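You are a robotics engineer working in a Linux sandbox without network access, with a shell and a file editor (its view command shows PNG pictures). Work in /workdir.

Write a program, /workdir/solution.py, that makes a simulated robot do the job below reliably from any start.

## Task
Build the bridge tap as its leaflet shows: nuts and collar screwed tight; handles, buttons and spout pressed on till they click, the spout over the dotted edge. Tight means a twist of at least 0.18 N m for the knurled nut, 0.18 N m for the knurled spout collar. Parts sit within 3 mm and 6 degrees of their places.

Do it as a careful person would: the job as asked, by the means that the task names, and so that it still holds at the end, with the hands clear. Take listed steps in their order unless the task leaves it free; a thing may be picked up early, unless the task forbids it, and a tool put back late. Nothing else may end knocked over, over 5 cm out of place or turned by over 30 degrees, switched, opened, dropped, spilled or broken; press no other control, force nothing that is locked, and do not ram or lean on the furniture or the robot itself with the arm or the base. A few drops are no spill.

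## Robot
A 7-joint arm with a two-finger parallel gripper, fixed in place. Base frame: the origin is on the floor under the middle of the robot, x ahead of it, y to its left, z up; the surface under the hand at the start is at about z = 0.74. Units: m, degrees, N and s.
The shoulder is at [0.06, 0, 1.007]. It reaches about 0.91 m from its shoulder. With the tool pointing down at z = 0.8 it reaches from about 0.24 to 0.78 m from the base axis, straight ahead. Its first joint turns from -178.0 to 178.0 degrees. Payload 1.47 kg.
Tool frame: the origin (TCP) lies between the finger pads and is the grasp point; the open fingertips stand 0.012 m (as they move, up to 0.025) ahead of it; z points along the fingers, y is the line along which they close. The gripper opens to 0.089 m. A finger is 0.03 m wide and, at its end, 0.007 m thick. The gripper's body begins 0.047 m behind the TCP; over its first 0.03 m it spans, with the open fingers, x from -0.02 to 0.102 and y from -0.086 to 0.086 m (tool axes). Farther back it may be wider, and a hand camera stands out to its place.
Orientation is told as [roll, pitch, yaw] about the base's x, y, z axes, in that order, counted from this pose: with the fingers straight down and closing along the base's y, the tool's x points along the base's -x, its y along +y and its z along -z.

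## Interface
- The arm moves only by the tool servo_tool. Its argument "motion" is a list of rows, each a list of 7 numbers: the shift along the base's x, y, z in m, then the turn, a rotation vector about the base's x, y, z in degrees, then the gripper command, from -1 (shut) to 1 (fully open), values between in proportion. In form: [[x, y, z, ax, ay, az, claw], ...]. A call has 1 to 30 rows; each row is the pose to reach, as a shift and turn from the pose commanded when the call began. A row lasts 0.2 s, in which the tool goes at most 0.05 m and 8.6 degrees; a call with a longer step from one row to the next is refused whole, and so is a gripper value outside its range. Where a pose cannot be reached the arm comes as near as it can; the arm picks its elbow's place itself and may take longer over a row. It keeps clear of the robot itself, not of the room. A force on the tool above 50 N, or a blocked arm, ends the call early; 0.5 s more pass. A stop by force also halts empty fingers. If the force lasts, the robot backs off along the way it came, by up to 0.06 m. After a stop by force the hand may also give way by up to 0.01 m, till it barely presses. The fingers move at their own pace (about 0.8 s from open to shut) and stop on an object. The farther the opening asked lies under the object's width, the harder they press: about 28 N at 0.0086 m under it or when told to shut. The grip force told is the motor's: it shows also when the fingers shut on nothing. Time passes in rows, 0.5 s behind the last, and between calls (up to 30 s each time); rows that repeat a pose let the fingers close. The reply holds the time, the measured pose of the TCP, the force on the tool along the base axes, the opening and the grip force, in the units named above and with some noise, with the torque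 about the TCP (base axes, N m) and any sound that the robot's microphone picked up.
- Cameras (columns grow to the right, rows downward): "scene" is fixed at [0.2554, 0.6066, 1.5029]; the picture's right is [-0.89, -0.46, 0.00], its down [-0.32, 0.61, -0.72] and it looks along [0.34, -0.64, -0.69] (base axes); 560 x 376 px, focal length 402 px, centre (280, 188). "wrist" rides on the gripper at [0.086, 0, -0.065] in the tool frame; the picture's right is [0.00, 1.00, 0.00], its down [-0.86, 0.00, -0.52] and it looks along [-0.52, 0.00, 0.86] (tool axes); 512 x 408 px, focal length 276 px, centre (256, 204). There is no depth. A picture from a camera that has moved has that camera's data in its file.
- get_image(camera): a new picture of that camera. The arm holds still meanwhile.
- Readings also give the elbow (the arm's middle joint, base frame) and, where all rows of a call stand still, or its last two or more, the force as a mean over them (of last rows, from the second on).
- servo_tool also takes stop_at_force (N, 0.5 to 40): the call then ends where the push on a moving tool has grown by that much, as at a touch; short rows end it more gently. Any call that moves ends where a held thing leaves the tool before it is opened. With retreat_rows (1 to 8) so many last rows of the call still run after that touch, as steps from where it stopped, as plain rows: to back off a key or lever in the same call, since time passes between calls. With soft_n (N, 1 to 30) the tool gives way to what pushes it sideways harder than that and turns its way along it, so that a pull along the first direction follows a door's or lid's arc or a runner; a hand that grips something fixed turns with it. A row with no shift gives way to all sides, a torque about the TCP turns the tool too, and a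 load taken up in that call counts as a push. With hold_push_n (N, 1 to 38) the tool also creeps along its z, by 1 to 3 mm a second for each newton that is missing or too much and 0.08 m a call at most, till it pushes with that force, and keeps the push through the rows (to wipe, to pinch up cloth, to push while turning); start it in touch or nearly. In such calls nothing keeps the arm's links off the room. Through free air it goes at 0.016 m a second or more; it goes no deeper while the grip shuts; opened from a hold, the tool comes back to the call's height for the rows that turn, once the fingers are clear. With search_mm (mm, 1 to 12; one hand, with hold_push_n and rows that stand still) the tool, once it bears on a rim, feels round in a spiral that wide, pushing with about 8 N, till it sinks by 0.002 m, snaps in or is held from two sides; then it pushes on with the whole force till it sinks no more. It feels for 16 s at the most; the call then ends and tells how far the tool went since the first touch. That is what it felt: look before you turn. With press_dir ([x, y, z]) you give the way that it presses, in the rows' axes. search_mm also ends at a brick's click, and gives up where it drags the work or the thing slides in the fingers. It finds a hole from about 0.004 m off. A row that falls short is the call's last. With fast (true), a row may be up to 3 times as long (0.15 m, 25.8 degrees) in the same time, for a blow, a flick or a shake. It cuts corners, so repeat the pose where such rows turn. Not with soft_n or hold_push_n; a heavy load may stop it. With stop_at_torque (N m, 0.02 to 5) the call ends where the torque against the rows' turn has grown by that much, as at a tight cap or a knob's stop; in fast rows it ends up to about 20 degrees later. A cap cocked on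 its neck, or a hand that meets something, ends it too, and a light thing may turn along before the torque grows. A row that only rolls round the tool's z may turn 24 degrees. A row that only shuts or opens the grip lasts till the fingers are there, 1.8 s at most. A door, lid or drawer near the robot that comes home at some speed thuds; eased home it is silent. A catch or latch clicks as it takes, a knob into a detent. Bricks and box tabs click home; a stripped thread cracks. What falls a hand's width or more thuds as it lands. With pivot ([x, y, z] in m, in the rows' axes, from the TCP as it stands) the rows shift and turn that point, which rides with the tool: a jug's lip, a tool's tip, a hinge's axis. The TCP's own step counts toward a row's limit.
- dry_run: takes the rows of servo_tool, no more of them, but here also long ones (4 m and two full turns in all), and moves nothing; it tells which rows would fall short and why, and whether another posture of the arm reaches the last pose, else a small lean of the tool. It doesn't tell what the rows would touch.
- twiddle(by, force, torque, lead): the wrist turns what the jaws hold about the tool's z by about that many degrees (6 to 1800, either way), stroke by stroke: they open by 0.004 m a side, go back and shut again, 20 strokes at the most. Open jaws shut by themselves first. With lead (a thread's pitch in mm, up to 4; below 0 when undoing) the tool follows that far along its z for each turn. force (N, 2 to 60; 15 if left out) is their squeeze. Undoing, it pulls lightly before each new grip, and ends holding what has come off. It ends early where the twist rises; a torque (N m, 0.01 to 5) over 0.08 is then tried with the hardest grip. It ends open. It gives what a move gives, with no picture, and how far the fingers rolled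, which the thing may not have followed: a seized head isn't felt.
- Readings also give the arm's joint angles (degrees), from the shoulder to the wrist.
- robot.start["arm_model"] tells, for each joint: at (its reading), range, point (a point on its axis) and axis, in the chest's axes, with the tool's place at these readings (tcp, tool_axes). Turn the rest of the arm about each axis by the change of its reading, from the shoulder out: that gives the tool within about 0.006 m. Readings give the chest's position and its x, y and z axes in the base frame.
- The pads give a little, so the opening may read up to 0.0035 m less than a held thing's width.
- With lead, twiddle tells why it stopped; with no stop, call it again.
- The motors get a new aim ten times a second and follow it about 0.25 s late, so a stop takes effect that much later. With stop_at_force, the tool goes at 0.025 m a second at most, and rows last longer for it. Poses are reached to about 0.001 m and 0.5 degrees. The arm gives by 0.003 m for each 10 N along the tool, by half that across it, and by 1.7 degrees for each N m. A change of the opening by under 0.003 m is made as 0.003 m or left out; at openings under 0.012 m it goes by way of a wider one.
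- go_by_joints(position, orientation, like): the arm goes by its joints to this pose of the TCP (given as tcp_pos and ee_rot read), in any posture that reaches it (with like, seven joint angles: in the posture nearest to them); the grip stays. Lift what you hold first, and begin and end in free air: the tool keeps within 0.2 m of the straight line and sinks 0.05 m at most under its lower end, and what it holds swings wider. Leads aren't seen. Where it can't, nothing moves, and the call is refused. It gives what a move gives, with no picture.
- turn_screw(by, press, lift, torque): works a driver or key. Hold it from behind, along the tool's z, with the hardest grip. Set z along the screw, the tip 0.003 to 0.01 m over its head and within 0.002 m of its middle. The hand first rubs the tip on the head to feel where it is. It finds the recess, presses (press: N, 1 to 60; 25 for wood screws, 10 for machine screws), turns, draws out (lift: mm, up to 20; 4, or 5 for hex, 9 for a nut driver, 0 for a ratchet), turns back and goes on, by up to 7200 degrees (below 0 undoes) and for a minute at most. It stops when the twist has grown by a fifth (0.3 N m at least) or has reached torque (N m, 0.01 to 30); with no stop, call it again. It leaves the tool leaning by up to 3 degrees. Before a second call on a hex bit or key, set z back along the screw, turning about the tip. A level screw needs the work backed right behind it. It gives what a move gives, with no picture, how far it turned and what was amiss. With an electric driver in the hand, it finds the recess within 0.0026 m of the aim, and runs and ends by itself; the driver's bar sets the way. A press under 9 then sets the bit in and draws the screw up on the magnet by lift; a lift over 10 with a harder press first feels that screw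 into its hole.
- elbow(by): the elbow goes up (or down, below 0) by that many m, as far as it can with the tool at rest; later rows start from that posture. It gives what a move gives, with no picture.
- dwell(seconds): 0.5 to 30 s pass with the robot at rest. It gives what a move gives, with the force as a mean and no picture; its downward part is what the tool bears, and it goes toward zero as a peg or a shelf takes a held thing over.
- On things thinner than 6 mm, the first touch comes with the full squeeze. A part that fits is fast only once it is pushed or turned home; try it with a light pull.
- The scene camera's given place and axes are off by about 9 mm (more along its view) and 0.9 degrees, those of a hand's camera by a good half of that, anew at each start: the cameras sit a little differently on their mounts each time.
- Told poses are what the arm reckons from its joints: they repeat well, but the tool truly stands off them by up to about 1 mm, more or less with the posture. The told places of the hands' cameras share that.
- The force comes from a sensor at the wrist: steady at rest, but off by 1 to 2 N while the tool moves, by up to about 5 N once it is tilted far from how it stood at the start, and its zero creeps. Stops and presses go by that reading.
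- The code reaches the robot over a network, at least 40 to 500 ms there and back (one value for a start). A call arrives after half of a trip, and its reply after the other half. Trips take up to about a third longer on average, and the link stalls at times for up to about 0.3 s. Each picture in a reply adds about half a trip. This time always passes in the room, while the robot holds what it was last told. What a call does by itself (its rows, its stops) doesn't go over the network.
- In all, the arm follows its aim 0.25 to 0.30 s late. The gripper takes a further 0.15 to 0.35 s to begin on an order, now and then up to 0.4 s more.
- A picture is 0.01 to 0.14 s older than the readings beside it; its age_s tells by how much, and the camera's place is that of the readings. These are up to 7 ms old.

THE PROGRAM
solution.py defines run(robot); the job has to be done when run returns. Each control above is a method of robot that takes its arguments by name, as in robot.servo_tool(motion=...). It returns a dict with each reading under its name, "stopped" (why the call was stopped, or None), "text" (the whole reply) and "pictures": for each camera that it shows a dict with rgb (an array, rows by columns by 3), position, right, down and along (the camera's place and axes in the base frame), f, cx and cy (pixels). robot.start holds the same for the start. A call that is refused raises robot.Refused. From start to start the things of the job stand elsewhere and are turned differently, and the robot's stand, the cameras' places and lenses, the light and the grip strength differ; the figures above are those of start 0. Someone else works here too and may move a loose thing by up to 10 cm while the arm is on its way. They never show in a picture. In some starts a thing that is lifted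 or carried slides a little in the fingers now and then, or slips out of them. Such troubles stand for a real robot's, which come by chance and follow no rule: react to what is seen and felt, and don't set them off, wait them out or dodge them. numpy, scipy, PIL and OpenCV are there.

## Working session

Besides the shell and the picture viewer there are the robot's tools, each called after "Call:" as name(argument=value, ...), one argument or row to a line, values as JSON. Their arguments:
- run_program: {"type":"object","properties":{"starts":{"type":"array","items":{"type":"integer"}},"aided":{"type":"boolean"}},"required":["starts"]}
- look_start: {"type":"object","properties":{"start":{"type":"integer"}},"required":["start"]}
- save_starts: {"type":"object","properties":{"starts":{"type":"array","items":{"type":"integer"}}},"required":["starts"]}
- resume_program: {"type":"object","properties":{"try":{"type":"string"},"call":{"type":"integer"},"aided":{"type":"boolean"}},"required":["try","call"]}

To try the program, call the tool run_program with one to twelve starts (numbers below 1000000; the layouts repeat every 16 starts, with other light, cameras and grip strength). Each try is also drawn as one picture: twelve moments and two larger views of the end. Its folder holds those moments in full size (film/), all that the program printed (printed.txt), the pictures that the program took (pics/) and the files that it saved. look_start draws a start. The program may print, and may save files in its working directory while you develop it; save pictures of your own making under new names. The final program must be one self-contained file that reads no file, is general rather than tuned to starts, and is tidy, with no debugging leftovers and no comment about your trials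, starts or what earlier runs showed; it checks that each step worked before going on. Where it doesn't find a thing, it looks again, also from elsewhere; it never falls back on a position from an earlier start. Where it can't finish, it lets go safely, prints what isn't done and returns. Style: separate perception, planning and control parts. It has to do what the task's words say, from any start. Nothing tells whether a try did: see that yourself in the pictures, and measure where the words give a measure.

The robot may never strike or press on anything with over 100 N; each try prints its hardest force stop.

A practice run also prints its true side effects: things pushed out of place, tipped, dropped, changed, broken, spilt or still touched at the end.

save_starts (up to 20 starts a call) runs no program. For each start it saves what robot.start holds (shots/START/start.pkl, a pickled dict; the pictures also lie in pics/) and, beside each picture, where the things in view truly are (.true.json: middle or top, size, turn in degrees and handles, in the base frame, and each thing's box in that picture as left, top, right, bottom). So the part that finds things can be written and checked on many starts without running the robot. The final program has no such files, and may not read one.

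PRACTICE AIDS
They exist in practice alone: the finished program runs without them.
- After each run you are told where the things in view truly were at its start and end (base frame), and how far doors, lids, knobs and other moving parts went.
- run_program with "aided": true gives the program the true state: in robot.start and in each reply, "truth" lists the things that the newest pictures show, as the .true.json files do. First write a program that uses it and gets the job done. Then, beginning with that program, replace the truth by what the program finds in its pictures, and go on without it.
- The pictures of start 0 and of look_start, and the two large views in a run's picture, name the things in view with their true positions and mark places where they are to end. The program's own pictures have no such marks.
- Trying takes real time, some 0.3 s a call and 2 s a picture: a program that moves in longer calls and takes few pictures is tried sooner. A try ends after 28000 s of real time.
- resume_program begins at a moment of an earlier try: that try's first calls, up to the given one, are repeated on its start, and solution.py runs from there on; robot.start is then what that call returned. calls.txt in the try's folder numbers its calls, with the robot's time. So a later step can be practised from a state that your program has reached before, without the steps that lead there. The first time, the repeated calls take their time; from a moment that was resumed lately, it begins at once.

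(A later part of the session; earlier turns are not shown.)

View /workdir/v/a.png

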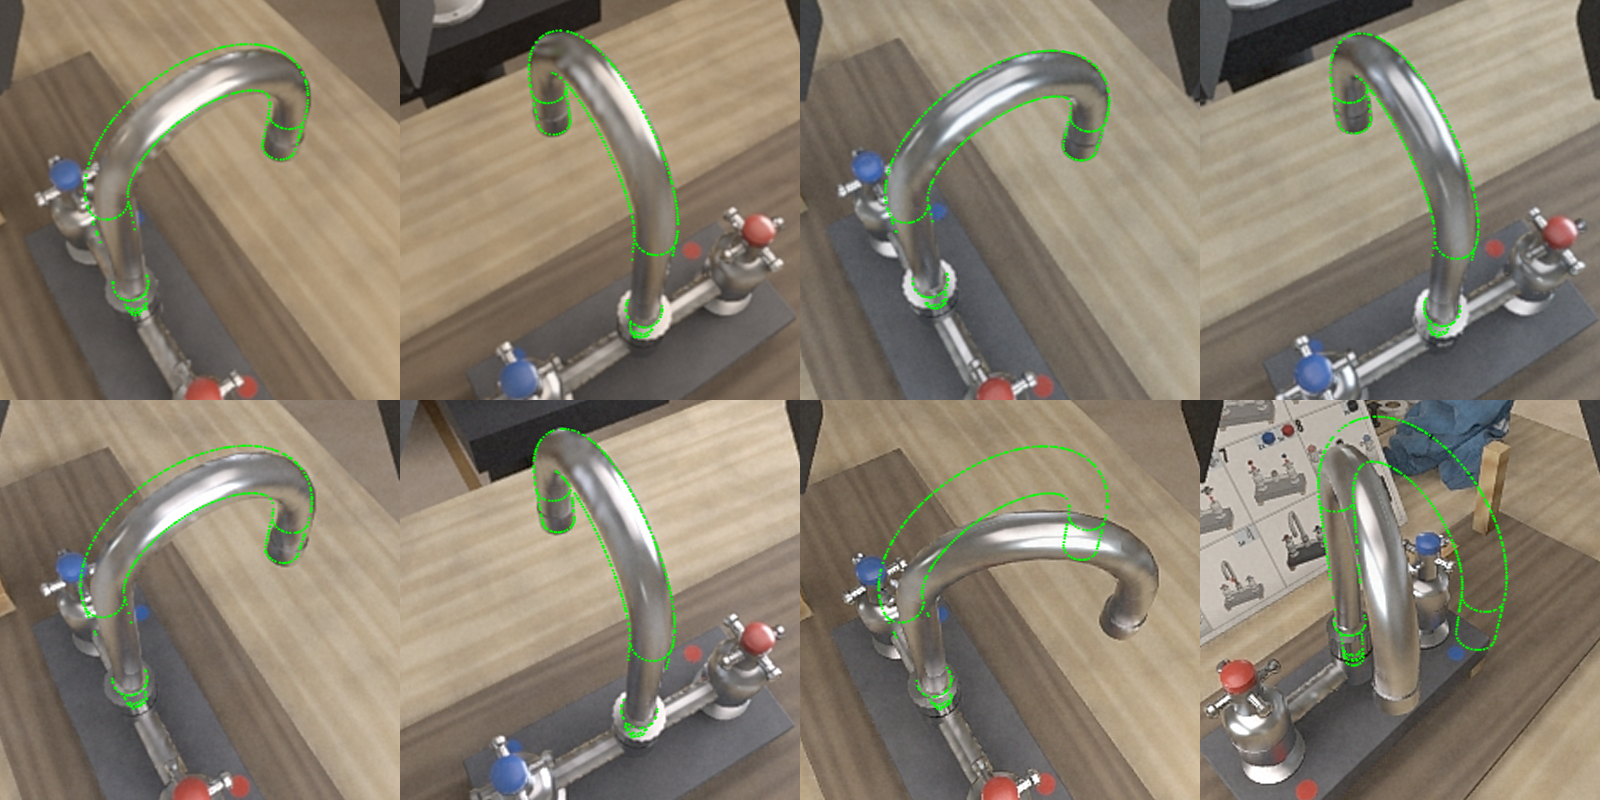

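```bash
cd /workdir; ls; wc -l src/*.py; cat solution.py; cat dev/harness.py
```

```text
dev
mont.py
pics
runs
shots
solution.py
src
start0
v
    37 src/00_head.py
   171 src/10_geometry.py
   134 src/20_shapes.py
   146 src/22_kit.py
    49 src/25_hand.py
   210 src/30_view.py
    85 src/34_body.py
   171 src/36_search.py
   186 src/38_scene.py
    93 src/50_kinematics.py
   115 src/55_paths.py
   241 src/58_grasps.py
   239 src/70_control.py
   230 src/80_observer.py
   343 src/90_job.py
  2450 total
VERBOSE=('press','drag')
INJECT=True
exec(compile(open('/workdir/dev/harness.py').read(),'/workdir/dev/harness.py','exec'))
# development wrapper: runs src/*.py with tracing and saves every view
import sys,glob,pickle,time,traceback,functools,os
G=globals()
for f in sorted(glob.glob('/workdir/src/*.py')): exec(compile(open(f).read(),f,'exec'),G)
np.set_printoptions(precision=1,suppress=True,linewidth=200)
S=dict(shots=[],b=None,truth={},calls=0,depth=0)
def fmt(v):
    if isinstance(v,Part): return '<%s %s tilt %.0f %s>'%(v.kind.name,(v.middle*1e3).round(1),tilt_of(v.pose),'e%.0f'%v.evidence)
    if isinstance(v,(Step,Kind)): return v.name
    if isinstance(v,Grasp): return '<g w%.0f/%.0f lean %.0f>'%(v.width*1e3,v.opening*1e3,lean_of(v.pose))
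    if isinstance(v,View): return 'view'
    if isinstance(v,np.ndarray) and v.shape==(4,4): return '%s t%.0f y%.0f'%((position(v)*1e3).round(1),tilt_of(v),yaw_of(v))
    if isinstance(v,np.ndarray): return '' if v.size==7 else str((v*1e3).round(1))
    if isinstance(v,(tuple,list)): return '('+', '.join(map(fmt,v))+')'
    if isinstance(v,float): return '%.4f'%v
    return getattr(v,'__name__',None) or str(v)
def state():
    a=S['b'].arm; r=a.reading
    return 'tcp %s w%.1f F%s'%((position(a.pose)*1e3).round(1),a.opening*1e3,a.force.round(0))
def trace(cls,name,st=False):
    f=getattr(cls,name)
    @functools.wraps(f)
    def g(self,*a,**k):
        t=time.process_time(); c=S['calls']
        try: r=f(self,*a,**k)
        except (Setback,Unfinished) as e:
            print('#%d %ds %s(%s) !! %s | %s'%(S['calls'],S['b'].arm.reading['time_s'],name,', '.join(map(fmt,a)),e,state())); raise
        print('#%d %ds %s(%s) -> %s %s%s'%(S['calls'],S['b'].arm.reading['time_s'],name,', '.join(map(fmt,a)),fmt(r) if r is not None else '',state() if st else '',' cpu%.0f'%(time.process_time()-t) if time.process_time()-t>4 else '')); return r
    setattr(cls,name,g)
for n in('feel_down','press','screw','grip'): trace(Arm,n,True)
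for n in('upright','restanding','slanted','dragging','above_bead'): trace(GraspPlanner,n)
for n in('inspect','sweep','survey','search_below','uprightness','examine','search_slab','doubt_all'): trace(Observer,n)
for n in('hover_over','hindrance','press_on_top','regrip','free_seat'): trace(Builder,n)
trace(Mover,'put_down',True); trace(Mover,'drag',True)
_snap=Observer.snap
def snap(self):
    v=_snap(self); fr=[f.name for f in traceback.extract_stack() if '/src/' in f.filename]; b=S['b']
    tag=[n for n in fr if n not in('look','look_over','keep_trying','build','run','mount','fetch')]
    S['shots'].append(dict(S['pic'],tag='/'.join(tag),tool=v.tool,opening=v.opening,truth=S['last_truth'],step=len(LEAFLET)-len(b.to_do),corr=self.camera.correction.copy(),body=b.scene.body,call=S['calls'],
        held=b.arm.held and (b.arm.held.kind.name,b.arm.held.pose.copy()),joints=b.arm.joints)); return v
Observer.snap=snap
TN={'valve seat':'seat','red cartridge':'red tap','blue cartridge':'blue tap','knurled nut':'nut','valve shroud':'shroud','cross handle':'handle','red button':'red index','blue button':'blue index','spout bush':'bush','spout collar':'collar','spout':'swan'}
def true_near(p,name=None):
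    T=[t for t in S['last_truth'] or [] if not t['name'].startswith('tap ') and (name is None or TN[name] in t['name'])]
    if not T: return 'true ?'
    t=min(T,key=lambda t:norm(np.array(t['centre'])-p)); return ' TRUE %s d%s tilt %s yaw %s'%(t['name'] if name is None else '',((np.array(t['centre'])-p)*1e3).round(1),t.get('tilt'),t.get('yaw'))
def after(cls,name,msg):
    f=getattr(cls,name)
    def g(self,*a,**k):
        b=S['b']; pre=(b.scene.body,b.arm.held and b.arm.held.pose.copy())
        try: return f(self,*a,**k)
        finally: print('   ',name,msg(b,pre,*a))
    setattr(cls,name,g)
K=np.array([1e3,1e3,1e3,1,1,1])
after(Observer,'locate_body',lambda b,pre,v:step_between(pre[0],b.scene.body)*K)
after(Observer,'locate_held',lambda b,pre,v:'%s ref %s %s'%(step_between(pre[1],b.arm.held.pose)*K,b.observer.slip_at_grip is not None and b.observer.slip_at_grip*[1e3,1,1e3],true_near(apply(v.tool,b.arm.held.middle[None])[0],b.arm.held.kind.name)))
after(Observer,'confirm',lambda b,pre,p:fmt(p)+true_near(p.middle))

class Spy:
    def __init__(s,r): s.r=r; s.start=r.start; s.Refused=r.Refused
    def __getattr__(s,n):
        def g(**k):
            S['calls']+=1
            try: r=getattr(s.r,n)(**k)
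            except s.r.Refused as e: print('   REFUSED',n,str(e)[:200]); raise
            if n=='get_image': S['pic']=r['pictures']['wrist']; S['last_truth']=r.get('truth')
            h=[l for l in r['text'].splitlines() if l.startswith('heard') or 'out of reach' in l]
            if h or (r.get('stopped') and 'as much as was asked' not in r['stopped']): print('   #%d'%S['calls'],n,r.get('stopped'),h,r.get('fingers rolled',''))
            return r
        return g
FIRST=G.get('FIRST',0); VERBOSE=G.get('VERBOSE',())
_survey=Observer.survey
def survey(self):
    _survey(self); b=S['b']
    while len(LEAFLET)-len(b.to_do)<FIRST:
        st=b.to_do.pop(0); b.scene.mounted.append(Part(st.kind,st.place))
Observer.survey=survey
_slide=Arm.slide
def slide(self,*a,**k):
    r=_slide(self,*a,**k)
    if sys._getframe(1).f_code.co_name in VERBOSE: print('      ',sys._getframe(1).f_code.co_name,state(),np.round(self.reading['wrist_torque'],2).tolist())
    return r
Arm.slide=slide
_init=Builder.__init__
def init(self,robot): _init(self,robot); S['b']=self
Builder.__init__=init
import random
def inject(start):
    R=random.Random(str(start['pictures']['scene']['position'])); todo={'weak':{14,R.choice([2,3,8,9,10,12])},'slip':{R.choice([0,3,5,7,9,11,12,13])}|({14} if R.random()<.5 else set()),'screw':{R.choice([4,5,13])}}
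    print('INJECT',todo); idx=lambda:len(LEAFLET)-len(S['b'].to_do)
    def due(k):
        if idx() in todo[k]: todo[k].remove(idx()); print('   INJECTED',k); return True
    f1=Builder.fasten
    def fasten(self,step,home):
        if due('weak'): self.arm.open_to(self.arm.grasp.opening); self.arm.withdraw(.05); raise Setback('INJECTED not home')
        if due('screw'): self.arm.screw(self.TIGHT,self.THREAD_PITCH,1); self.arm.withdraw(.05); raise Setback('INJECTED not tight')
        return f1(self,step,home)
    Builder.fasten=fasten
    f2=Observer.locate_held
    def locate_held(self,view):
        f2(self,view)
        if due('slip'): raise Setback('INJECTED slip')
    Observer.locate_held=locate_held
_run=run
def run(robot):
    out=sys.stdout; sys.stdout=open('log.txt','w',buffering=1); err=''
    if G.get('INJECT'): inject(robot.start)
    try: _run(Spy(robot))
    except Exception as e: traceback.print_exc(file=sys.stdout); err=repr(e)
    finally:
        pickle.dump(dict(shots=S['shots'],start=robot.start),open('data.pkl','wb')); sys.stdout=out
        L=open('log.txt').read().splitlines(); print('mounted',sum(l.startswith('mounted') for l in L),'retries',sum(l.startswith('trying') for l in L),[l[:100] for l in L if l.startswith('stopped')],err,'t%d rss%d'%(S['b'].arm.reading['time_s'],__import__('resource').getrusage(0).ru_maxrss/1024))
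```

```bash
cd /workdir; cat src/00_head.py src/10_geometry.py src/20_shapes.py src/22_kit.py
```

```text
"""Builds the bridge tap from its kit of loose parts.

The file has six parts:
  geometry    poses and rotations
  models      the shapes of the kit and of the hand
  perception  finds things by laying their outlines and colours over the wrist camera's pictures
  planning    kinematics, clearance, viewpoints, grasps and paths
  control     free moves, guarded moves, gripping, pressing and screwing
  job         the leaflet's steps, each of them checked

Lengths are in metres and angles in degrees, except where a table says millimetres.
"""
from contextlib import suppress
from copy import copy
from dataclasses import dataclass, field, replace
from functools import cached_property, lru_cache
from itertools import islice, product

import cv2
import numpy as np
from scipy import ndimage
from scipy.optimize import least_squares
from scipy.sparse.csgraph import dijkstra
from scipy.spatial import ConvexHull
from scipy.spatial.transform import Rotation

MM = 0.001
X, Y, Z = np.eye(3)


class Setback(Exception):
    """A step did not work, and may be tried again after a fresh look."""


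class Unfinished(Exception):
    """The job cannot be carried on."""


# ======================================================================================
# Geometry. A pose is a 4 x 4 matrix; every function here also takes stacks of them.
# ======================================================================================

def norm(vectors):
    return np.linalg.norm(vectors, axis=-1)


def unit(vectors):
    vectors = np.asarray(vectors, float)
    return vectors / np.maximum(norm(vectors), 1e-12)[..., None]


def angle_between(a, b):
    return np.degrees(np.arccos(np.clip((unit(a) * unit(b)).sum(-1), -1, 1)))


def wrapped(angle, period=360):
    return (angle + period / 2) % period - period / 2


def grid(*ranges):
    """All combinations of the given values, one flat array for each range."""
    return [values.ravel() for values in np.meshgrid(*ranges, indexing="ij")]


def shift(x=0.0, y=0.0, z=0.0):
    x, y, z = np.broadcast_arrays(x, y, z)
    poses = np.tile(np.eye(4), x.shape + (1, 1))
    poses[..., :3, 3] = np.stack([x, y, z], -1)
    return poses


def shift_by(vectors):
    return shift(*np.moveaxis(np.asarray(vectors, float), -1, 0))


def turn_by(rotation_vectors):
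    vectors = np.asarray(rotation_vectors, float)
    poses = np.tile(np.eye(4), vectors.shape[:-1] + (1, 1))
    matrices = Rotation.from_rotvec(vectors.reshape(-1, 3), degrees=True).as_matrix()
    poses[..., :3, :3] = matrices.reshape(vectors.shape[:-1] + (3, 3))
    return poses


def turn(axis, angle):
    return turn_by(np.asarray(angle, float)[..., None] * axis)


def turn_onto(a, b):
    """The shortest turn that takes direction a to direction b."""
    return turn_by(unit(np.cross(a, b) + 1e-9 * X) * angle_between(a, b)[..., None])


def position(poses):
    return poses[..., :3, 3]


def axis_of(poses):
    return poses[..., :3, 2]


def tilt_of(poses):
    return angle_between(axis_of(poses), Z)


def lean_of(tools):
    return angle_between(axis_of(tools), -Z)


def yaw_of(poses):
    return np.degrees(np.arctan2(poses[..., 1, 0], poses[..., 0, 0]))


def placed_at(poses, points):
    """The same orientations at other positions."""
    return shift_by(points - position(poses)) @ poses


def inverse(poses):
    return np.linalg.inv(poses)


def apply(poses, points):
    return points @ np.swapaxes(poses[..., :3, :3], -1, -2) + poses[..., None, :3, 3]


def nudged(poses, steps):
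    """Poses shifted by steps[:3] and turned about their own origins by steps[3:], in base axes."""
    steps = np.asarray(steps, float)
    return placed_at(turn_by(steps[..., 3:]) @ poses, position(poses) + steps[..., :3])


def step_between(start, end):
    """The steps for which nudged(start, steps) is end."""
    turns = end[..., :3, :3] @ np.swapaxes(start[..., :3, :3], -1, -2)
    vectors = Rotation.from_matrix(turns.reshape(-1, 3, 3)).as_rotvec(degrees=True)
    return np.concatenate([position(end) - position(start), vectors.reshape(turns.shape[:-1])], -1)


def sphere_directions(count):
    """Unit vectors spread evenly over the sphere."""
    z = 1 - (2 * np.arange(count) + 1) / count
    around = np.arange(count) * np.pi * (3 - np.sqrt(5))
    return np.stack([np.sqrt(1 - z * z) * np.cos(around), np.sqrt(1 - z * z) * np.sin(around), z], -1)


@dataclass
class Solid:
    """A box or a cylinder about its z, used to keep clear of things and to test lines of sight."""
    pose: np.ndarray
    half: np.ndarray
    is_round: bool = False

    def moved(self, pose):
        return Solid(pose @ self.pose, self.half, self.is_round)

    def distance(self, points):
        """Signed distance of the points from the surface."""
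        x, y, z = np.moveaxis(np.abs((points - position(self.pose)) @ self.pose[:3, :3]), -1, 0)
        if self.is_round:
            excess = [np.hypot(x, y) - self.half[0], z - self.half[2]]
        else:
            excess = [x - self.half[0], y - self.half[1], z - self.half[2]]
        outside = np.sqrt(sum(np.maximum(e, 0) ** 2 for e in excess))
        return outside + np.minimum(np.maximum.reduce(excess), 0)

    def skin(self, spacing):
        """Points on the surface, no farther apart than spacing."""
        x, y, z = [np.linspace(-h, h, int(np.ceil(2 * h / spacing)) + 1) for h in self.half]
        if self.is_round:
            around, z = grid(np.linspace(0, 2 * np.pi, max(12, 3 * len(x)), endpoint=False), z)
            points = np.stack([self.half[0] * np.cos(around), self.half[0] * np.sin(around), z], -1)
        else:
            points = np.stack(grid(x, y, z), -1)
            points = points[(np.abs(points) > self.half - 1e-6).any(1)]
        return apply(self.pose, points)

    def corners(self):
        """Points whose convex hull is the solid, or nearly so."""
        rim = turn(Z, np.arange(0, 360, 30))[:, :2, 0] if self.is_round else product((-1, 1), repeat=2)
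        return apply(self.pose, np.array([(x, y, z) for x, y in rim for z in (-1, 1)]) * self.half)


def box(xs, ys, zs):
    """A box from its bounds in millimetres."""
    bounds = np.sort(np.array([xs, ys, zs], float)) * MM
    return Solid(shift_by(bounds.mean(1)), np.diff(bounds)[:, 0] / 2)


def cylinder(radius, zs, x=0, y=0):
    """An upright cylinder from its measures in millimetres."""
    return Solid(shift(x * MM, y * MM, np.mean(zs) * MM), np.array([radius, radius, np.ptp(zs) / 2]) * MM, True)


def moved(solids, pose):
    return [solid.moved(pose) for solid in solids]


def distance_to(solids, points, horizon=0.05):
    """Signed distance of each point from the nearest solid, up to the horizon."""
    distances = np.full(points.shape[:-1], horizon)
    flat = points.reshape(-1, 3)
    low, high = flat.min(0) - horizon, flat.max(0) + horizon
    for solid in solids:
        extent = np.abs(solid.pose[:3, :3]) @ solid.half
        if (position(solid.pose) + extent > low).all() and (position(solid.pose) - extent < high).all():
            distances = np.minimum(distances, solid.distance(points))
    return distances


# ======================================================================================
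# Models
# ======================================================================================

# Surface finishes. HIDDEN shows nothing of use; chrome counts as MIRRORED_WOOD where it mirrors the ground.
HIDDEN, CHROME, MIRRORED_WOOD, BRASS, RED, BLUE, WHITE, BLACK = range(8)


@dataclass
class Outline:
    """What a shape shows toward one direction: points along its edges, and points on its faces."""
    points: np.ndarray
    tangents: np.ndarray
    length: np.ndarray
    face_points: np.ndarray
    finishes: np.ndarray
    reflections: np.ndarray
    area: np.ndarray


@dataclass
class Shape:
    """A surface as closely spaced points. Points on a crease carry its tangent."""
    points: np.ndarray
    normals: np.ndarray
    creases: np.ndarray
    finishes: np.ndarray
    spacing: float

    DIRECTIONS = sphere_directions(260)

    def __add__(self, other):
        return Shape(*(np.concatenate([getattr(self, name), getattr(other, name)])
                       for name in ("points", "normals", "creases", "finishes")), max(self.spacing, other.spacing))

    def moved(self, pose):
        rotation = pose[:3, :3].T
        return Shape(apply(pose, self.points), self.normals @ rotation, self.creases @ rotation,
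                     self.finishes, self.spacing)

    def outline(self, eye, edge_count=None, face_count=40):
        """The creases, limbs and faces that are visible from the eye's position."""
        sights = unit(eye - self.points)
        flat = (self.points - eye) @ turn_onto(Z, eye - self.middle)[:3, :3]
        flat[:, :2] *= norm(eye - self.middle) / np.maximum(-flat[:, 2:], 0.03)
        cells = self._cells(flat, 1.5 * self.spacing)
        nearest = np.full(cells.max() + 1, -np.inf)
        np.maximum.at(nearest, cells, flat[:, 2])
        visible = flat[:, 2] > nearest[cells] - 5.5 * self.spacing
        facing = (self.normals * sights).sum(1)
        is_crease = self.creases.any(1)
        is_edge = np.where(is_crease, facing > -0.05, np.abs(facing) < 0.06)
        edges = np.flatnonzero(visible & is_edge & (self.finishes != HIDDEN))
        edges = edges[np.argsort(np.where(is_crease, 0, np.abs(facing))[edges], kind="stable")]
        cell_size = 2 * self.spacing
        edges = np.sort(edges[np.unique(self._cells(flat[edges], cell_size), return_index=True)[1]])
        faces = np.flatnonzero(visible & ~is_crease & (facing > 0.2))
        faces = faces[np.unique(cells[faces], return_index=True)[1]]
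        length, area = 0.8 * len(edges) * cell_size, len(faces) * (1.5 * self.spacing) ** 2
        edges, faces = self._thinned(edges, edge_count or len(edges)), self._thinned(faces, face_count)
        tangents = np.where(is_crease[edges, None], self.creases[edges], np.cross(self.normals[edges], sights[edges]))
        reflections = 2 * facing[faces, None] * self.normals[faces] - sights[faces]
        return Outline(self.points[edges], unit(tangents), length,
                       self.points[faces], self.finishes[faces], reflections, area)

    @cached_property
    def outlines(self):
        """The outlines as seen from far away in each of DIRECTIONS, stacked."""
        each = [vars(self.outline(self.middle + 100 * direction, 72)).values() for direction in self.DIRECTIONS]
        return Outline(*map(np.array, zip(*each)))

    @cached_property
    def middle(self):
        return (self.points.min(0) + self.points.max(0)) / 2

    @cached_property
    def hull(self):
        """The outermost points: those on which the shape can rest."""
        return self.points[np.unique(np.argmax(sphere_directions(48) @ self.points.T, 1))]

    @staticmethod
    def _cells(flat, size):
        index = ((flat[:, :2] - flat[:, :2].min(0)) / size).astype(int)
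        return index[:, 0] * (index[:, 1].max() + 1) + index[:, 1]

    @staticmethod
    def _thinned(indices, count):
        return indices[((np.arange(count) + 0.5) * len(indices) / count).astype(int)]


def lathe(*runs, spacing=0.6):
    """A shape turned about z. Each run is a finish and (radius, height) corners in millimetres.

    The profile goes outward along the underside and inward along the top. Sharp corners become creases.
    """
    rings = []
    for finish, *corners in runs:
        corners = np.array(corners, float)
        ways = unit(np.diff(corners, axis=0))
        normals = np.stack([ways[:, 1], -ways[:, 0]], -1)
        sharp = np.r_[True, (ways[:-1] * ways[1:]).sum(1) < 0.85, True]
        for i, normal in enumerate(normals):
            ends = [normal if sharp[i + k] else unit(normal + normals[i + 2 * k - 1]) for k in (0, 1)]
            count = int(np.ceil(norm(corners[i + 1] - corners[i]) / spacing))
            for share in (np.arange(count) + 0.5) / count:
                rings.append((*(corners[i] + share * (corners[i + 1] - corners[i])),
                              *unit(ends[0] + share * (ends[1] - ends[0])), False, finish))
            rings += [(*corners[i + k], *normal, True, finish) for k in (0, 1) if sharp[i + k] and corners[i + k, 0]]
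    counts = [max(60, int(2 * np.pi * ring[0] / spacing)) for ring in rings]
    radius, height, outward, upward, is_crease, finishes = np.repeat(np.array(rings), counts, axis=0).T[..., None]
    around = np.concatenate([np.arange(count) * 2 * np.pi / count for count in counts])
    radial = np.stack([np.cos(around), np.sin(around), 0 * around], -1)
    return Shape((radius * radial + height * Z) * MM, outward * radial + upward * Z, is_crease * np.cross(Z, radial),
                 finishes[:, 0].astype(int), spacing * MM)


def arch(bend_radius, radius, finish, spacing=0.9):
    """Half a ring of tube that rises from the origin and comes down on the x axis, in millimetres."""
    along, around = grid(np.arange(0, np.pi, spacing / (bend_radius + radius)),
                         np.arange(0, 2 * np.pi, spacing / radius))
    spoke = np.stack([-np.cos(along), 0 * along, np.sin(along)], -1)
    normals = spoke * np.cos(around)[:, None] + Y * np.sin(around)[:, None]
    return Shape((bend_radius * (X + spoke) + radius * normals) * MM, normals, 0 * normals,
                 np.full(len(normals), finish), spacing * MM)


def plate(half_x, half_y, finish, spacing):
    """A level rectangle about the origin, in millimetres."""
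    x, y = grid(np.linspace(-1, 1, int(2 * half_x / spacing) + 1), np.linspace(-1, 1, int(2 * half_y / spacing) + 1))
    creases = np.where((np.abs(x) == 1)[:, None], Y, (np.abs(y) == 1)[:, None] * X)
    return Shape(np.stack([x * half_x, y * half_y, 0 * x], -1) * MM, np.tile(Z, (len(x), 1)), creases,
                 np.full(len(x), finish), spacing * MM)


@dataclass
class Band:
    """Where a part may be gripped: a stretch along its z, in millimetres."""
    radius: float
    low: float
    high: float
    spins: tuple = tuple(range(0, 360, 15))      # the turns about z at which the pads may close along y
    offset: float = 0.0                          # of the pads' touch along x

    @property
    def width(self):
        return 2 * self.radius * MM


@dataclass(eq=False)
class Kind:
    """A kind of loose part. Its frame has the origin at its foot and z along its axis, as it is mounted."""
    name: str
    shape: Shape
    solids: list
    bands: list                  # the first is the one by which it is mounted
    period: int = 0              # the turn about its axis after which it looks the same; 0 if it is round
    two_faced: bool = False      # looks the same either way up, but for a small chamfer at its foot

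    @cached_property
    def height(self):
        return self.shape.points[:, 2].max()

    @property
    def flip(self):
        """The pose, in its own frame, in which it fills the same space upside down."""
        return shift(z=self.height) @ turn(X, 180)

    @cached_property
    def skin(self):
        """A few hundred points that outline it."""
        return np.concatenate([self.shape.hull, self.shape.points[::len(self.shape.points) // 240]])


def cartridge(name, colour):
    shape = lathe((colour, (0, 0.3), (11.9, 0.3), (11.9, 21.8), (6.6, 21.8)),
                  (BRASS, (6.6, 21.8), (6.6, 29.7), (3.9, 29.7), (3.9, 53.5), (0, 53.5)))
    return Kind(name, shape, [cylinder(12, (0, 22)), cylinder(6.5, (22, 54))], [Band(4, 31, 54), Band(12, 0, 22)])


def button(name, colour):
    shape = lathe((WHITE, (0, 0), (6, 0), (6, 5)),
                  (colour, (6, 5), (10.5, 5), (10.5, 12.5), (7.5, 14.4), (4, 15.6), (0, 16)))
    return Kind(name, shape, [cylinder(10.5, (0, 16))], [Band(10.5, 5, 12.5)])


def cross_handle():
    shape = lathe((CHROME, (4.5, 0), (11.1, 0), (11.1, 27.9), (6.6, 27.9)), (HIDDEN, (6.6, 27.9), (6.3, 22), (0, 22)),
                  (HIDDEN, (0, 18), (4.5, 18), (4.5, 0)))
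    arm = lathe((CHROME, (4, 10.5), (3.4, 21.3), (5.5, 21.3), (5.5, 23.6), (4.7, 25.2),
                 (3.2, 26.3), (1.6, 26.8), (0, 27)))
    solids = [cylinder(11, (0, 28))]
    for angle in (0, 90, 180, 270):
        pose = turn(Z, angle) @ shift(z=18 * MM) @ turn(Y, 90)
        shape += arm.moved(pose)
        solids.append(cylinder(5.5, (10, 27)).moved(pose))
    square, diagonal = (0, 90, 180, 270), (45, 135, 225, 315)
    return Kind("cross handle", shape, solids,
                [Band(11.1, 22, 28), Band(27, 16, 20, square), Band(21.1, 16, 20, diagonal, 14.5)], period=90)


def spigot(top):
    """The spout's lower end, with its two O-rings and its bead, up to that height."""
    return lathe((BRASS, (0, 0), (7.6, 0), (8, 1), (8, 6.8)), (BLACK, (8.2, 6.8), (8.2, 9)),
                 (BRASS, (8, 9), (8, 13.8)), (BLACK, (8.2, 13.8), (8.2, 16)), (BRASS, (8, 16), (8, 42)),
                 (CHROME, (8, 42), (11, 42), (11.9, 44), (11.9, 47), (10, 51), (10, top)), spacing=0.9)


def swan_neck():
    """The spout; its outlet lies along x."""
    shape = (spigot(152) + arch(55, 10, CHROME).moved(shift(z=152 * MM))
             + lathe((CHROME, (0, 124), (10, 124), (10, 152)), spacing=0.9).moved(shift(110 * MM)))
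    bends = [cylinder(10, (-12, 12)).moved(shift(55 * MM, 0, 152 * MM) @ turn(Y, angle) @ shift(-55 * MM))
             for angle in range(10, 180, 20)]
    return Kind("spout", shape, [cylinder(11, (0, 152)), cylinder(11, (122, 152), x=110)] + bends,
                [Band(10, 55, 165)], period=360)


SEAT = Kind("valve seat", lathe((WHITE, (4.4, 0), (11, 0), (12, 1), (12, 10), (4.4, 10)),
                                (HIDDEN, (4.4, 10), (4.4, 0))),
            [cylinder(12, (0, 10))], [Band(12, 0, 10)], two_faced=True)
BUSH = Kind("spout bush",
            lathe((BLACK, (8.8, 0), (10.1, 0), (11, 0.9), (11, 12), (8.8, 12), (8.2, 11.4), (8.2, 0.6), (8.8, 0))),
            [cylinder(11, (0, 12))], [Band(11, 0, 12)], two_faced=True)
NUT = Kind("knurled nut", lathe((BRASS, (15.3, 0), (18.2, 0), (18.2, 13), (7.2, 13)),
                                (HIDDEN, (7.2, 13), (7.2, 10), (15.3, 10), (15.3, 0))),
           [cylinder(18.5, (0, 13))], [Band(18.3, 0, 13)])
SHROUD = Kind("valve shroud",
              lathe((CHROME, (20, 0), (22, 0), (22, 13), (21.7, 16.5), (20.5, 20), (18.2, 23),
                     (15, 25.2), (11, 26.5), (7.3, 27)),
                    (HIDDEN, (7.3, 27), (7.3, 25), (13, 24), (18, 20), (20, 13), (20, 0))),
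              [cylinder(22, (0, 27))], [Band(22, 0, 15)])
COLLAR = Kind("spout collar", lathe((CHROME, (14.5, 0), (17.8, 0), (17.8, 20.9), (9.8, 20.9), (8.7, 19.4)),
                                    (HIDDEN, (8.7, 19.4), (8.7, 14), (14.5, 14), (14.5, 0))),
              [cylinder(18, (0, 21))], [Band(17.8, 0, 21)])
RED_CARTRIDGE, BLUE_CARTRIDGE = cartridge("red cartridge", RED), cartridge("blue cartridge", BLUE)
RED_BUTTON, BLUE_BUTTON = button("red button", RED), button("blue button", BLUE)
HANDLE, SPOUT = cross_handle(), swan_neck()
SPIGOT = replace(SPOUT, shape=spigot(60))      # what the camera sees best of the held spout
ABOVE_BEAD = Band(10, 51, 80)
SMALL_KINDS = [SEAT, RED_CARTRIDGE, BLUE_CARTRIDGE, NUT, SHROUD, HANDLE, RED_BUTTON, BLUE_BUTTON, BUSH, COLLAR]

# The tap body's frame: the origin is on the board under its middle, the dotted edge lies toward -x
# and the red dot toward +y.
NOMINAL_BOARD_HEIGHT = 0.752
RED_SIDE, MIDDLE, BLUE_SIDE = 90, 0, -90
DOTS = {RED: np.array([-42, RED_SIDE, 50]) * MM, BLUE: np.array([-42, BLUE_SIDE, 50]) * MM}
BODY_SOLIDS = ([box((-54, 54), (-129, 129), (0, 49.5)), box((-10, 10), (-90, 90), (66, 92)),
                cylinder(17.5, (66, 109.5)), cylinder(13, (109, 122))]
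               + [cylinder(radius, zs, y=y) for y in (RED_SIDE, BLUE_SIDE)
                  for radius, zs in ((21.5, (50, 99.5)), (14.5, (99, 111)))])


def body_edges():
    """Points and tangents along the body's plainest edges: socket rims and shoulders, dots and slab."""
    circles = [(0, MIDDLE, 123.1, 13.6), (0, MIDDLE, 123.1, 11.15), (0, MIDDLE, 110, 18.1)]
    for y in (RED_SIDE, BLUE_SIDE):
        circles += [(0, y, 112.1, 15.2), (0, y, 112.1, 13.05), (0, y, 100, 22.15), (-42, y, 50, 8.05)]
    radial = turn(Z, np.arange(0, 360, 9))[:, :3, 0]
    slab = plate(54.2, 129.6, HIDDEN, 6).moved(shift(z=50 * MM))
    rim = slab.creases.any(1)
    rings = [(np.array(middle) + radius * radial) * MM for *middle, radius in circles]
    return (np.concatenate(rings + [slab.points[rim]]),
            np.concatenate([np.cross(Z, radial)] * len(circles) + [slab.creases[rim]]))


BODY_EDGES = body_edges()


# The board's frame lies like the body's. The spout's stand is part of the board.
BOARD_THICKNESS = 0.012
BOARD_TOP = plate(125, 370, HIDDEN, 12)
STAND_SOLIDS = [box((68, 108), (-230, -190), (0, 35)), box((73, 103), (-335, -305), (0, 125))]
SPOUT_ON_STAND = shift(0.088, -0.21, 0.003) @ turn(Z, -90)

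# The leaflet's frame is on the table under the middle of its lower edge, with x toward its back.
LEAFLET_SHEET = plate(148.5, 210, WHITE, 8)
LEAFLET_LEAN = shift(z=0.005) @ turn(Y, -60.3) @ shift(0.1485)
LEAFLET_SOLIDS = [box((-152, 150), (-216, 216), (-12, 1)).moved(LEAFLET_LEAN),
                  box((70, 198), (-216, 216), (0, 120)), box((120, 180), (-216, 216), (0, 215))]
```

```bash
cd /workdir; cat src/25_hand.py src/30_view.py src/34_body.py
```

```text
DOWN = turn(Y, 180)          # the tool's orientation at roll, pitch and yaw zero
CAMERA_PLACE = np.array([0.086, 0, -0.065])      # roughly, in the tool frame
FULL_OPENING = 0.0889


def tip_reach(opening):
    """How far the fingertips stand ahead of the TCP; the fingers swing on a 55 mm linkage."""
    return np.sqrt(0.055 ** 2 - (opening / 2 - 0.009) ** 2) - 0.0299


def finger_solids(opening):
    """Fingers and their linkage in the tool frame."""
    y, tip = opening / 2 / MM, tip_reach(opening) / MM
    solids = []
    for side in (1, -1):
        for half_width, ys, zs in ((15, (y, y + 6.5), (tip - 17, tip)),
                                   (15, (y, y + 12), (tip - 40, tip - 17)),
                                   (18, (y + 3, y + 20), (tip - 56, tip - 38)),
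                                   (18, (y + 5, y + 34), (tip - 68, tip - 50)),
                                   (18, (12, y + 42), (-75, tip - 64))):
            solids.append(box((-half_width, half_width), side * np.array(ys), zs))
    return solids


PALM_SOLIDS = [box((-22, 22), (-50, 50), (-85, -47)), box((-37, 37), (-52, 52), (-160, -85)),
               box((-62, -22), (-20, 20), (-125, -68)), box((58, 110), (-23, 23), (-112, -47)),
               box((37, 85), (-22, 22), (-132, -108)), cylinder(46, (-250, -160))]


@lru_cache(maxsize=None)
def _hand_points(opening_mm):
    fingers = [solid.skin(0.008 if i % 5 < 2 else 0.018)
               for i, solid in enumerate(finger_solids(opening_mm * MM))]
    return np.concatenate(fingers + [solid.skin(0.02) for solid in PALM_SOLIDS])


def hand_points(opening):
    """Points on the skin of the hand in the tool frame."""
    return _hand_points(round(opening / MM))


def fingertip_edges(opening):
    """Points and tangents along the fingertips' outline as the wrist camera sees it, in the tool frame."""
    ends = np.array([[(15, 2.2, -1.6), (15, 5.2, -1.6)], [(15, 7.45, -3), (15, 7.45, -14)],
                     [(11, 0, -1.45), (-11, 0, -1.45)], [(-15, 0.4, -5), (-15, 0.4, -20)]]) * MM
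    ends = ends + [0, opening / 2, tip_reach(opening)]
    ends = np.concatenate([ends, ends * [1, -1, 1]])
    return (np.linspace(ends[:, 0], ends[:, 1], 6).reshape(-1, 3), np.tile(unit(ends[:, 1] - ends[:, 0]), (6, 1)))

# ======================================================================================
# Perception
# ======================================================================================

def recent_property(method):
    """A property that is kept for the last few objects only, since it takes much memory."""
    return property(lru_cache(maxsize=10)(method))


class Camera:
    """The wrist camera's mounting error: its true pose is the told one times `correction`."""

    def __init__(self):
        self.correction = np.eye(4)


class View:
    """A wrist picture with the tool pose and opening at which it was taken."""

    def __init__(self, picture, camera, tool, opening):
        self.rgb = np.asarray(picture["rgb"], np.uint8)
        self.told = shift_by(picture["position"])
        self.told[:3, :3] = Rotation.from_matrix(
            np.transpose([picture["right"], picture["down"], picture["along"]])).as_matrix()
        self.focal = picture["f"]
        self.centre = np.array([picture["cx"], picture["cy"]]) - 0.5
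        self.camera, self.tool, self.opening = camera, tool, opening
        self.blanked = moved(finger_solids(opening), tool)

    def without(self, solids):
        """The same picture with the solids blanked out, as the fingers are."""
        view = copy(self)
        view.blanked = self.blanked + solids
        return view

    @property
    def pose(self):
        return self.told @ self.camera.correction

    def pixels(self, local):
        """Pixel positions of points given in the camera's frame."""
        return self.centre + self.focal * local[..., :2] / np.maximum(local[..., 2:], 0.01)

    def project(self, points):
        pose = self.pose
        return self.pixels((points - position(pose)) @ pose[:3, :3])

    def on_level(self, pixels, height):
        """Where the rays through the pixels meet a level plane."""
        pose = self.pose
        rays = np.concatenate([(pixels - self.centre) / self.focal, np.ones_like(pixels[..., :1])], -1) @ pose[:3, :3].T
        return position(pose) + rays * ((height - pose[2, 3]) / np.minimum(rays[..., 2:], -0.05))

    def shows(self, points, solids=()):
        """Which points are in the picture, and hidden neither by the fingers nor by the solids."""
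        pixels = self.project(points)
        shown = ((pixels > 3) & (pixels < np.array(self.rgb.shape[1::-1]) - 4)).all(-1)
        offsets = position(self.pose) - points
        rays = points[..., None, :] + offsets[..., None, :] * np.linspace(0.16, 0.97, 50)[:, None] ** 2
        fingers = moved(finger_solids(self.opening), self.tool)
        return shown & (distance_to(fingers + list(solids), rays, 0.005).min(-1) > 0.001)

    @recent_property
    def smooth(self):
        return blurred(self.rgb.astype(np.float32) / 255, 0.7)

    @recent_property
    def free(self):
        """1 where the picture is not blanked out, else 0."""
        return self.uncovered(self.blanked)

    def uncovered(self, solids):
        """1 where the picture shows none of the solids, else 0."""
        mask = np.ones(self.rgb.shape[:2], np.uint8)
        for solid in solids:
            corners = self.project(solid.corners())
            cv2.fillConvexPoly(mask, cv2.convexHull(corners.round().astype(np.int32)), 0)
        return cv2.erode(mask, np.ones((7, 7), np.uint8)).astype(np.float32)

    @recent_property
    def tones(self):
        """Redness and blueness, both counted from the colour of the wood, and brightness; all logarithmic."""
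        logs = np.log(blurred(self.smooth, 0.7) + 0.03)
        hues = logs[..., ::2] - logs[..., 1:2]
        wood = np.array([0.14, -0.19])
        for reach in (0.14, 0.07):
            near = hues[::4, ::4][norm(hues[::4, ::4] - wood) < reach]
            wood = np.median(near, 0) if len(near) > 500 else wood
        return hues[..., 0] - wood[0], hues[..., 1] - wood[1], logs.mean(2)

    @recent_property
    def finishes(self):
        """For each finish, how much each pixel speaks for it (up to 1) or against it (down to -1)."""
        redness, blueness, brightness = self.tones
        red, blue = ramp(redness + 0.4 * blueness, 0.12, 0.32), ramp(blueness - redness, 0.45, 0.7)
        brass = ramp(-blueness, 0.13, 0.3) * (1 - red)
        coloured = np.maximum.reduce([red, blue, brass])
        grey = ramp(blueness - redness, 0.07, 0.19) * (1 - coloured)
        white, black = ramp(brightness, -1.2, -0.7), ramp(-brightness, 1.15, 1.55) * (1 - coloured)
        votes = {HIDDEN: 0 * grey, RED: 2 * red - 1, BLUE: 2 * blue - 1, BRASS: 2 * brass - 1,
                 CHROME: 1.6 * grey - 0.6 - 0.4 * coloured, MIRRORED_WOOD: 0.1 - 0.5 * grey - 0.6 * coloured,
                 WHITE: grey * (0.7 + 1.3 * white) - 1,
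                 BLACK: black * (1 + grey) - 1 + 0.4 * grey * (1 - black)}
        return np.stack([votes[finish] * self.free for finish in sorted(votes)]).astype(np.float16)

    @recent_property
    def foreign(self):
        """From 0 where a pixel looks like the ground around it to 1 where it stands out."""
        window = int(0.045 * self.focal / (self.pose[2, 3] - NOMINAL_BOARD_HEIGHT)) * 2 + 1
        levels = np.clip(np.dstack(self.tones) * [200, 200, 70] + [128, 128, 230], 0, 255).astype(np.uint8)
        ground = cv2.medianBlur(levels, window).astype(np.float32)
        redness, blueness, brightness = np.moveaxis((levels - ground) / [200, 200, 70], -1, 0)
        hue = ramp(np.hypot(redness, blueness), 0.06, 0.16)
        return np.maximum(hue, ramp(-brightness, 0.45, 0.9)).astype(np.float32) * self.free

    @recent_property
    def edges(self):
        """Edges as vectors at twice their angle, about 1 long on a clear edge, for each of BLURS."""
        redness, blueness, _ = self.tones
        channels = np.dstack([np.log(self.smooth.mean(2) + 0.1), 0.9 * redness, 0.9 * blueness]).astype(np.float32)
        dx, dy = (cv2.Sobel(channels, -1, *order, scale=1 / 8) for order in ((1, 0), (0, 1)))
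        energy = (dx * dx + dy * dy).sum(2)
        scale = self.free / (0.55 * energy + 0.9 * blurred(energy, 2) + 0.03 ** 2)
        sharp = np.dstack([(dx * dx - dy * dy).sum(2) * scale, 2 * (dx * dy).sum(2) * scale])
        return [blurred(sharp, blur) * np.hypot(1, blur / 1.6) for blur in BLURS]


BLURS = np.array([0.4, 1.2, 2.2, 3.6])      # pixels


def blurred(image, sigma):
    return cv2.GaussianBlur(image, (0, 0), sigma)


def ramp(values, low, high):
    return np.clip((values - low) / (high - low), 0, 1)


def sample(image, pixels):
    """Values of the image at the pixel positions; zero outside it."""
    flat = np.ascontiguousarray(pixels, np.float32).reshape(-1, pixels.shape[-2], 2)
    values = cv2.remap(image, flat, None, cv2.INTER_LINEAR)
    return values.reshape(pixels.shape[:-1] + image.shape[2:])


@dataclass
class EdgeMatch:
    """Model edge points, and for each the nearby line in a picture on which it should lie."""
    view: View
    points: np.ndarray
    targets: np.ndarray
    normals: np.ndarray
    weights: np.ndarray
    anchor: np.ndarray = None      # the model's pose, if that is known and not to be fitted

    def misses(self, pose):
        pixels = self.view.project(apply(pose if self.anchor is None else self.anchor, self.points))
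        return ((pixels - self.targets) * self.normals).sum(1)


def match_edges(view, points, tangents, pose, reach, solids=None):
    """Searches across each edge of a model, up to `reach` pixels, for the strongest step in colour."""
    if solids is not None:
        shown = view.shows(apply(pose, points), solids)
        points, tangents = points[shown], tangents[shown]
    if not len(points):
        return EdgeMatch(view, points, *np.zeros((2, 0, 2)), np.zeros(0))
    pixels = view.project(apply(pose, points))
    along = unit(view.project(apply(pose, points + MM * tangents)) - pixels)
    normals = along[:, ::-1] * [1, -1]
    offsets = np.arange(-reach - 1, reach + 1.1, 0.5)
    lines = pixels[:, None] + normals[:, None] * offsets[:, None]
    profile = sum(sample(view.smooth, lines + side * along[:, None]) for side in (-1.2, 0, 1.2)) / 3
    steps = norm(profile[:, 2:] - profile[:, :-2]) / (profile[:, 1:-1].mean(2) + 0.25)
    before, middle, after = steps[:, :-2], steps[:, 1:-1], steps[:, 2:]
    merit = np.where((middle >= before) & (middle > after), np.sqrt(middle), 0) * np.exp(-(offsets[2:-2] / reach) ** 2)
    best = np.arange(len(points)), merit.argmax(1)
    bend = np.minimum(before[best] - 2 * middle[best] + after[best], -1e-6)
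    found = offsets[2:-2][best[1]] + np.clip(0.25 * (before[best] - after[best]) / bend, -0.25, 0.25)
    weights = (merit[best] > 0) * middle[best] ** 2 / (middle[best] ** 2 + 0.08 ** 2)
    return EdgeMatch(view, points, pixels + normals * found[:, None], normals, weights)


def fit_edges(match_all, pose_of, spreads, reaches):
    """Finds parameters, near zero by their spreads, at which a model's edges lie on those of the pictures.

    pose_of(parameters) gives the model's pose; match_all(pose, reach) gives its EdgeMatch in each picture.
    Returns the parameters and the share of the visible edges that was found in place.
    """
    spreads = np.asarray(spreads, float)
    scaled = np.zeros(len(spreads))
    for reach in reaches:
        matches = match_all(pose_of(scaled * spreads), reach)
        weights = np.concatenate([match.weights for match in matches])

        def misses(values):
            pose = pose_of(values * spreads)
            return np.concatenate([match.misses(pose) for match in matches])

        base = left = misses(scaled)
        slopes = np.stack([(misses(scaled + 0.01 * step) - base) / 0.01 for step in np.eye(len(scaled))], -1)
        for _ in range(6):
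            trust = weights / (1 + (left / (0.3 * reach + 0.1)) ** 2) ** 2
            change = -np.linalg.solve(slopes.T @ (slopes * trust[:, None]) + 2 * np.eye(len(scaled)),
                                      slopes.T @ (trust * base) + 2 * scaled)
            left = base + slopes @ change
        scaled = scaled + change
    return scaled * spreads, np.sum(weights * (np.abs(left) < 0.8)) / max(len(left), 1)


def colour_spots(view, colour):
    """Centres and areas, in pixels, of the red or the blue spots in a picture."""
    red, green, blue = np.moveaxis(view.smooth + 0.04, -1, 0)
    mask = (red > 1.55 * green) & (green < 1.25 * blue) if colour == RED else (blue > 1.4 * red) & (blue > 1.15 * green)
    _, _, stats, centres = cv2.connectedComponentsWithStats(mask.astype(np.uint8))
    areas = stats[1:, cv2.CC_STAT_AREA]
    return centres[1:][areas > 12], areas[areas > 12]


def body_matches(views, pose, reach, solids=()):
    solids = [solid.moved(pose) for solid in BODY_SOLIDS] + list(solids)
    return [match_edges(view, *BODY_EDGES, pose, reach, solids) for view in views]


def fit_body(views, pose, reaches, spreads, solids=()):
    """The body's pose, shifted and turned about z to suit the pictures, and the share of its edges found."""
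    def pose_of(values):
        return nudged(pose, [*values[:3], 0, 0, values[3]])

    values, share = fit_edges(lambda trial, reach: body_matches(views, trial, reach, solids), pose_of, spreads, reaches)
    return pose_of(values), share


def find_body(views, height):
    """Looks for a red and a blue dot the right distance apart with the body's edges around them."""
    spots = {colour: [] for colour in DOTS}
    for colour, view in product(DOTS, views):
        for spot in view.on_level(colour_spots(view, colour)[0], height + DOTS[colour][2]):
            if all(norm(spot - known) > 0.008 for known, _ in spots[colour]):
                spots[colour].append((spot, view))
    best, best_share = None, 0.3
    for (red, red_view), (blue, blue_view) in product(spots[RED], spots[BLUE]):
        span = red - blue
        if abs(norm(span) - norm(DOTS[RED] - DOTS[BLUE])) < 0.022:
            pose = (shift_by((red + blue) / 2) @ turn(Z, np.degrees(np.arctan2(-span[0], span[1])))
                    @ shift_by(-(DOTS[RED] + DOTS[BLUE]) / 2))
            share = np.mean([fit_body([view], pose, (6, 4, 2, 1.5), (0.008, 0.008, 0.008, 3))[1]
                             for view in {red_view, blue_view}])
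            if share > best_share:
                best, best_share = pose, share
    return best


def calibrate(camera, views, body):
    """Fits the camera's mounting together with the body's pose; returns that pose and the share of edges found.

    The dots give a first fit and the body's edges the fine one. Pictures from an upright tool can't
    tell the camera's place along the tool, so the fingertips are used for that.
    """
    spreads = np.array([0.005] * 3 + [0.6] * 3 + [0.01] * 3 + [2])
    along_tool = (inverse(views[0].told) @ views[0].tool)[:3, 2]

    def pose_of(values):
        camera.correction = nudged(np.eye(4), values[:6])
        return nudged(body, [*values[6:9], 0, 0, values[9]])

    spots = [(view, DOTS[colour], colour_spots(view, colour)[0]) for view in views for colour in DOTS]

    def dot_misses(scaled):
        pose = pose_of(scaled * spreads)
        misses = [found - view.project(apply(pose, dot)) for view, dot, found in spots if len(found)]
        return np.concatenate([miss[norm(miss).argmin()] for miss in misses] + [scaled])

    scaled = np.zeros(len(spreads))
    for softness in (10, 3):
        scaled = least_squares(dot_misses, scaled, loss="cauchy", f_scale=softness).x
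    start = scaled * spreads
    start += fit_edges(lambda pose, reach: body_matches(views, pose, reach),
                       lambda values: pose_of(start + values), spreads, (6, 4, 3))[0]

    def finger_matches(reach):
        return [replace(match_edges(view, *fingertip_edges(view.opening), view.tool, reach), anchor=view.tool)
                for view in views]

    def finger_fit(values):
        pose_of(values)
        return sum(np.sum(match.weights * np.exp(-match.misses(None) ** 2 / 2)) for match in finger_matches(2))

    start = max((start + np.r_[offset * along_tool, 0, 0, 0, 0, 0, -offset, 0]
                 for offset in np.arange(-0.02, 0.02, 0.0007)), key=finger_fit)
    values, share = fit_edges(lambda pose, reach: body_matches(views, pose, reach) + finger_matches(reach),
                              lambda values: pose_of(start + values), spreads, (3, 2, 1.5, 1.5))
    return pose_of(start + values), share
```

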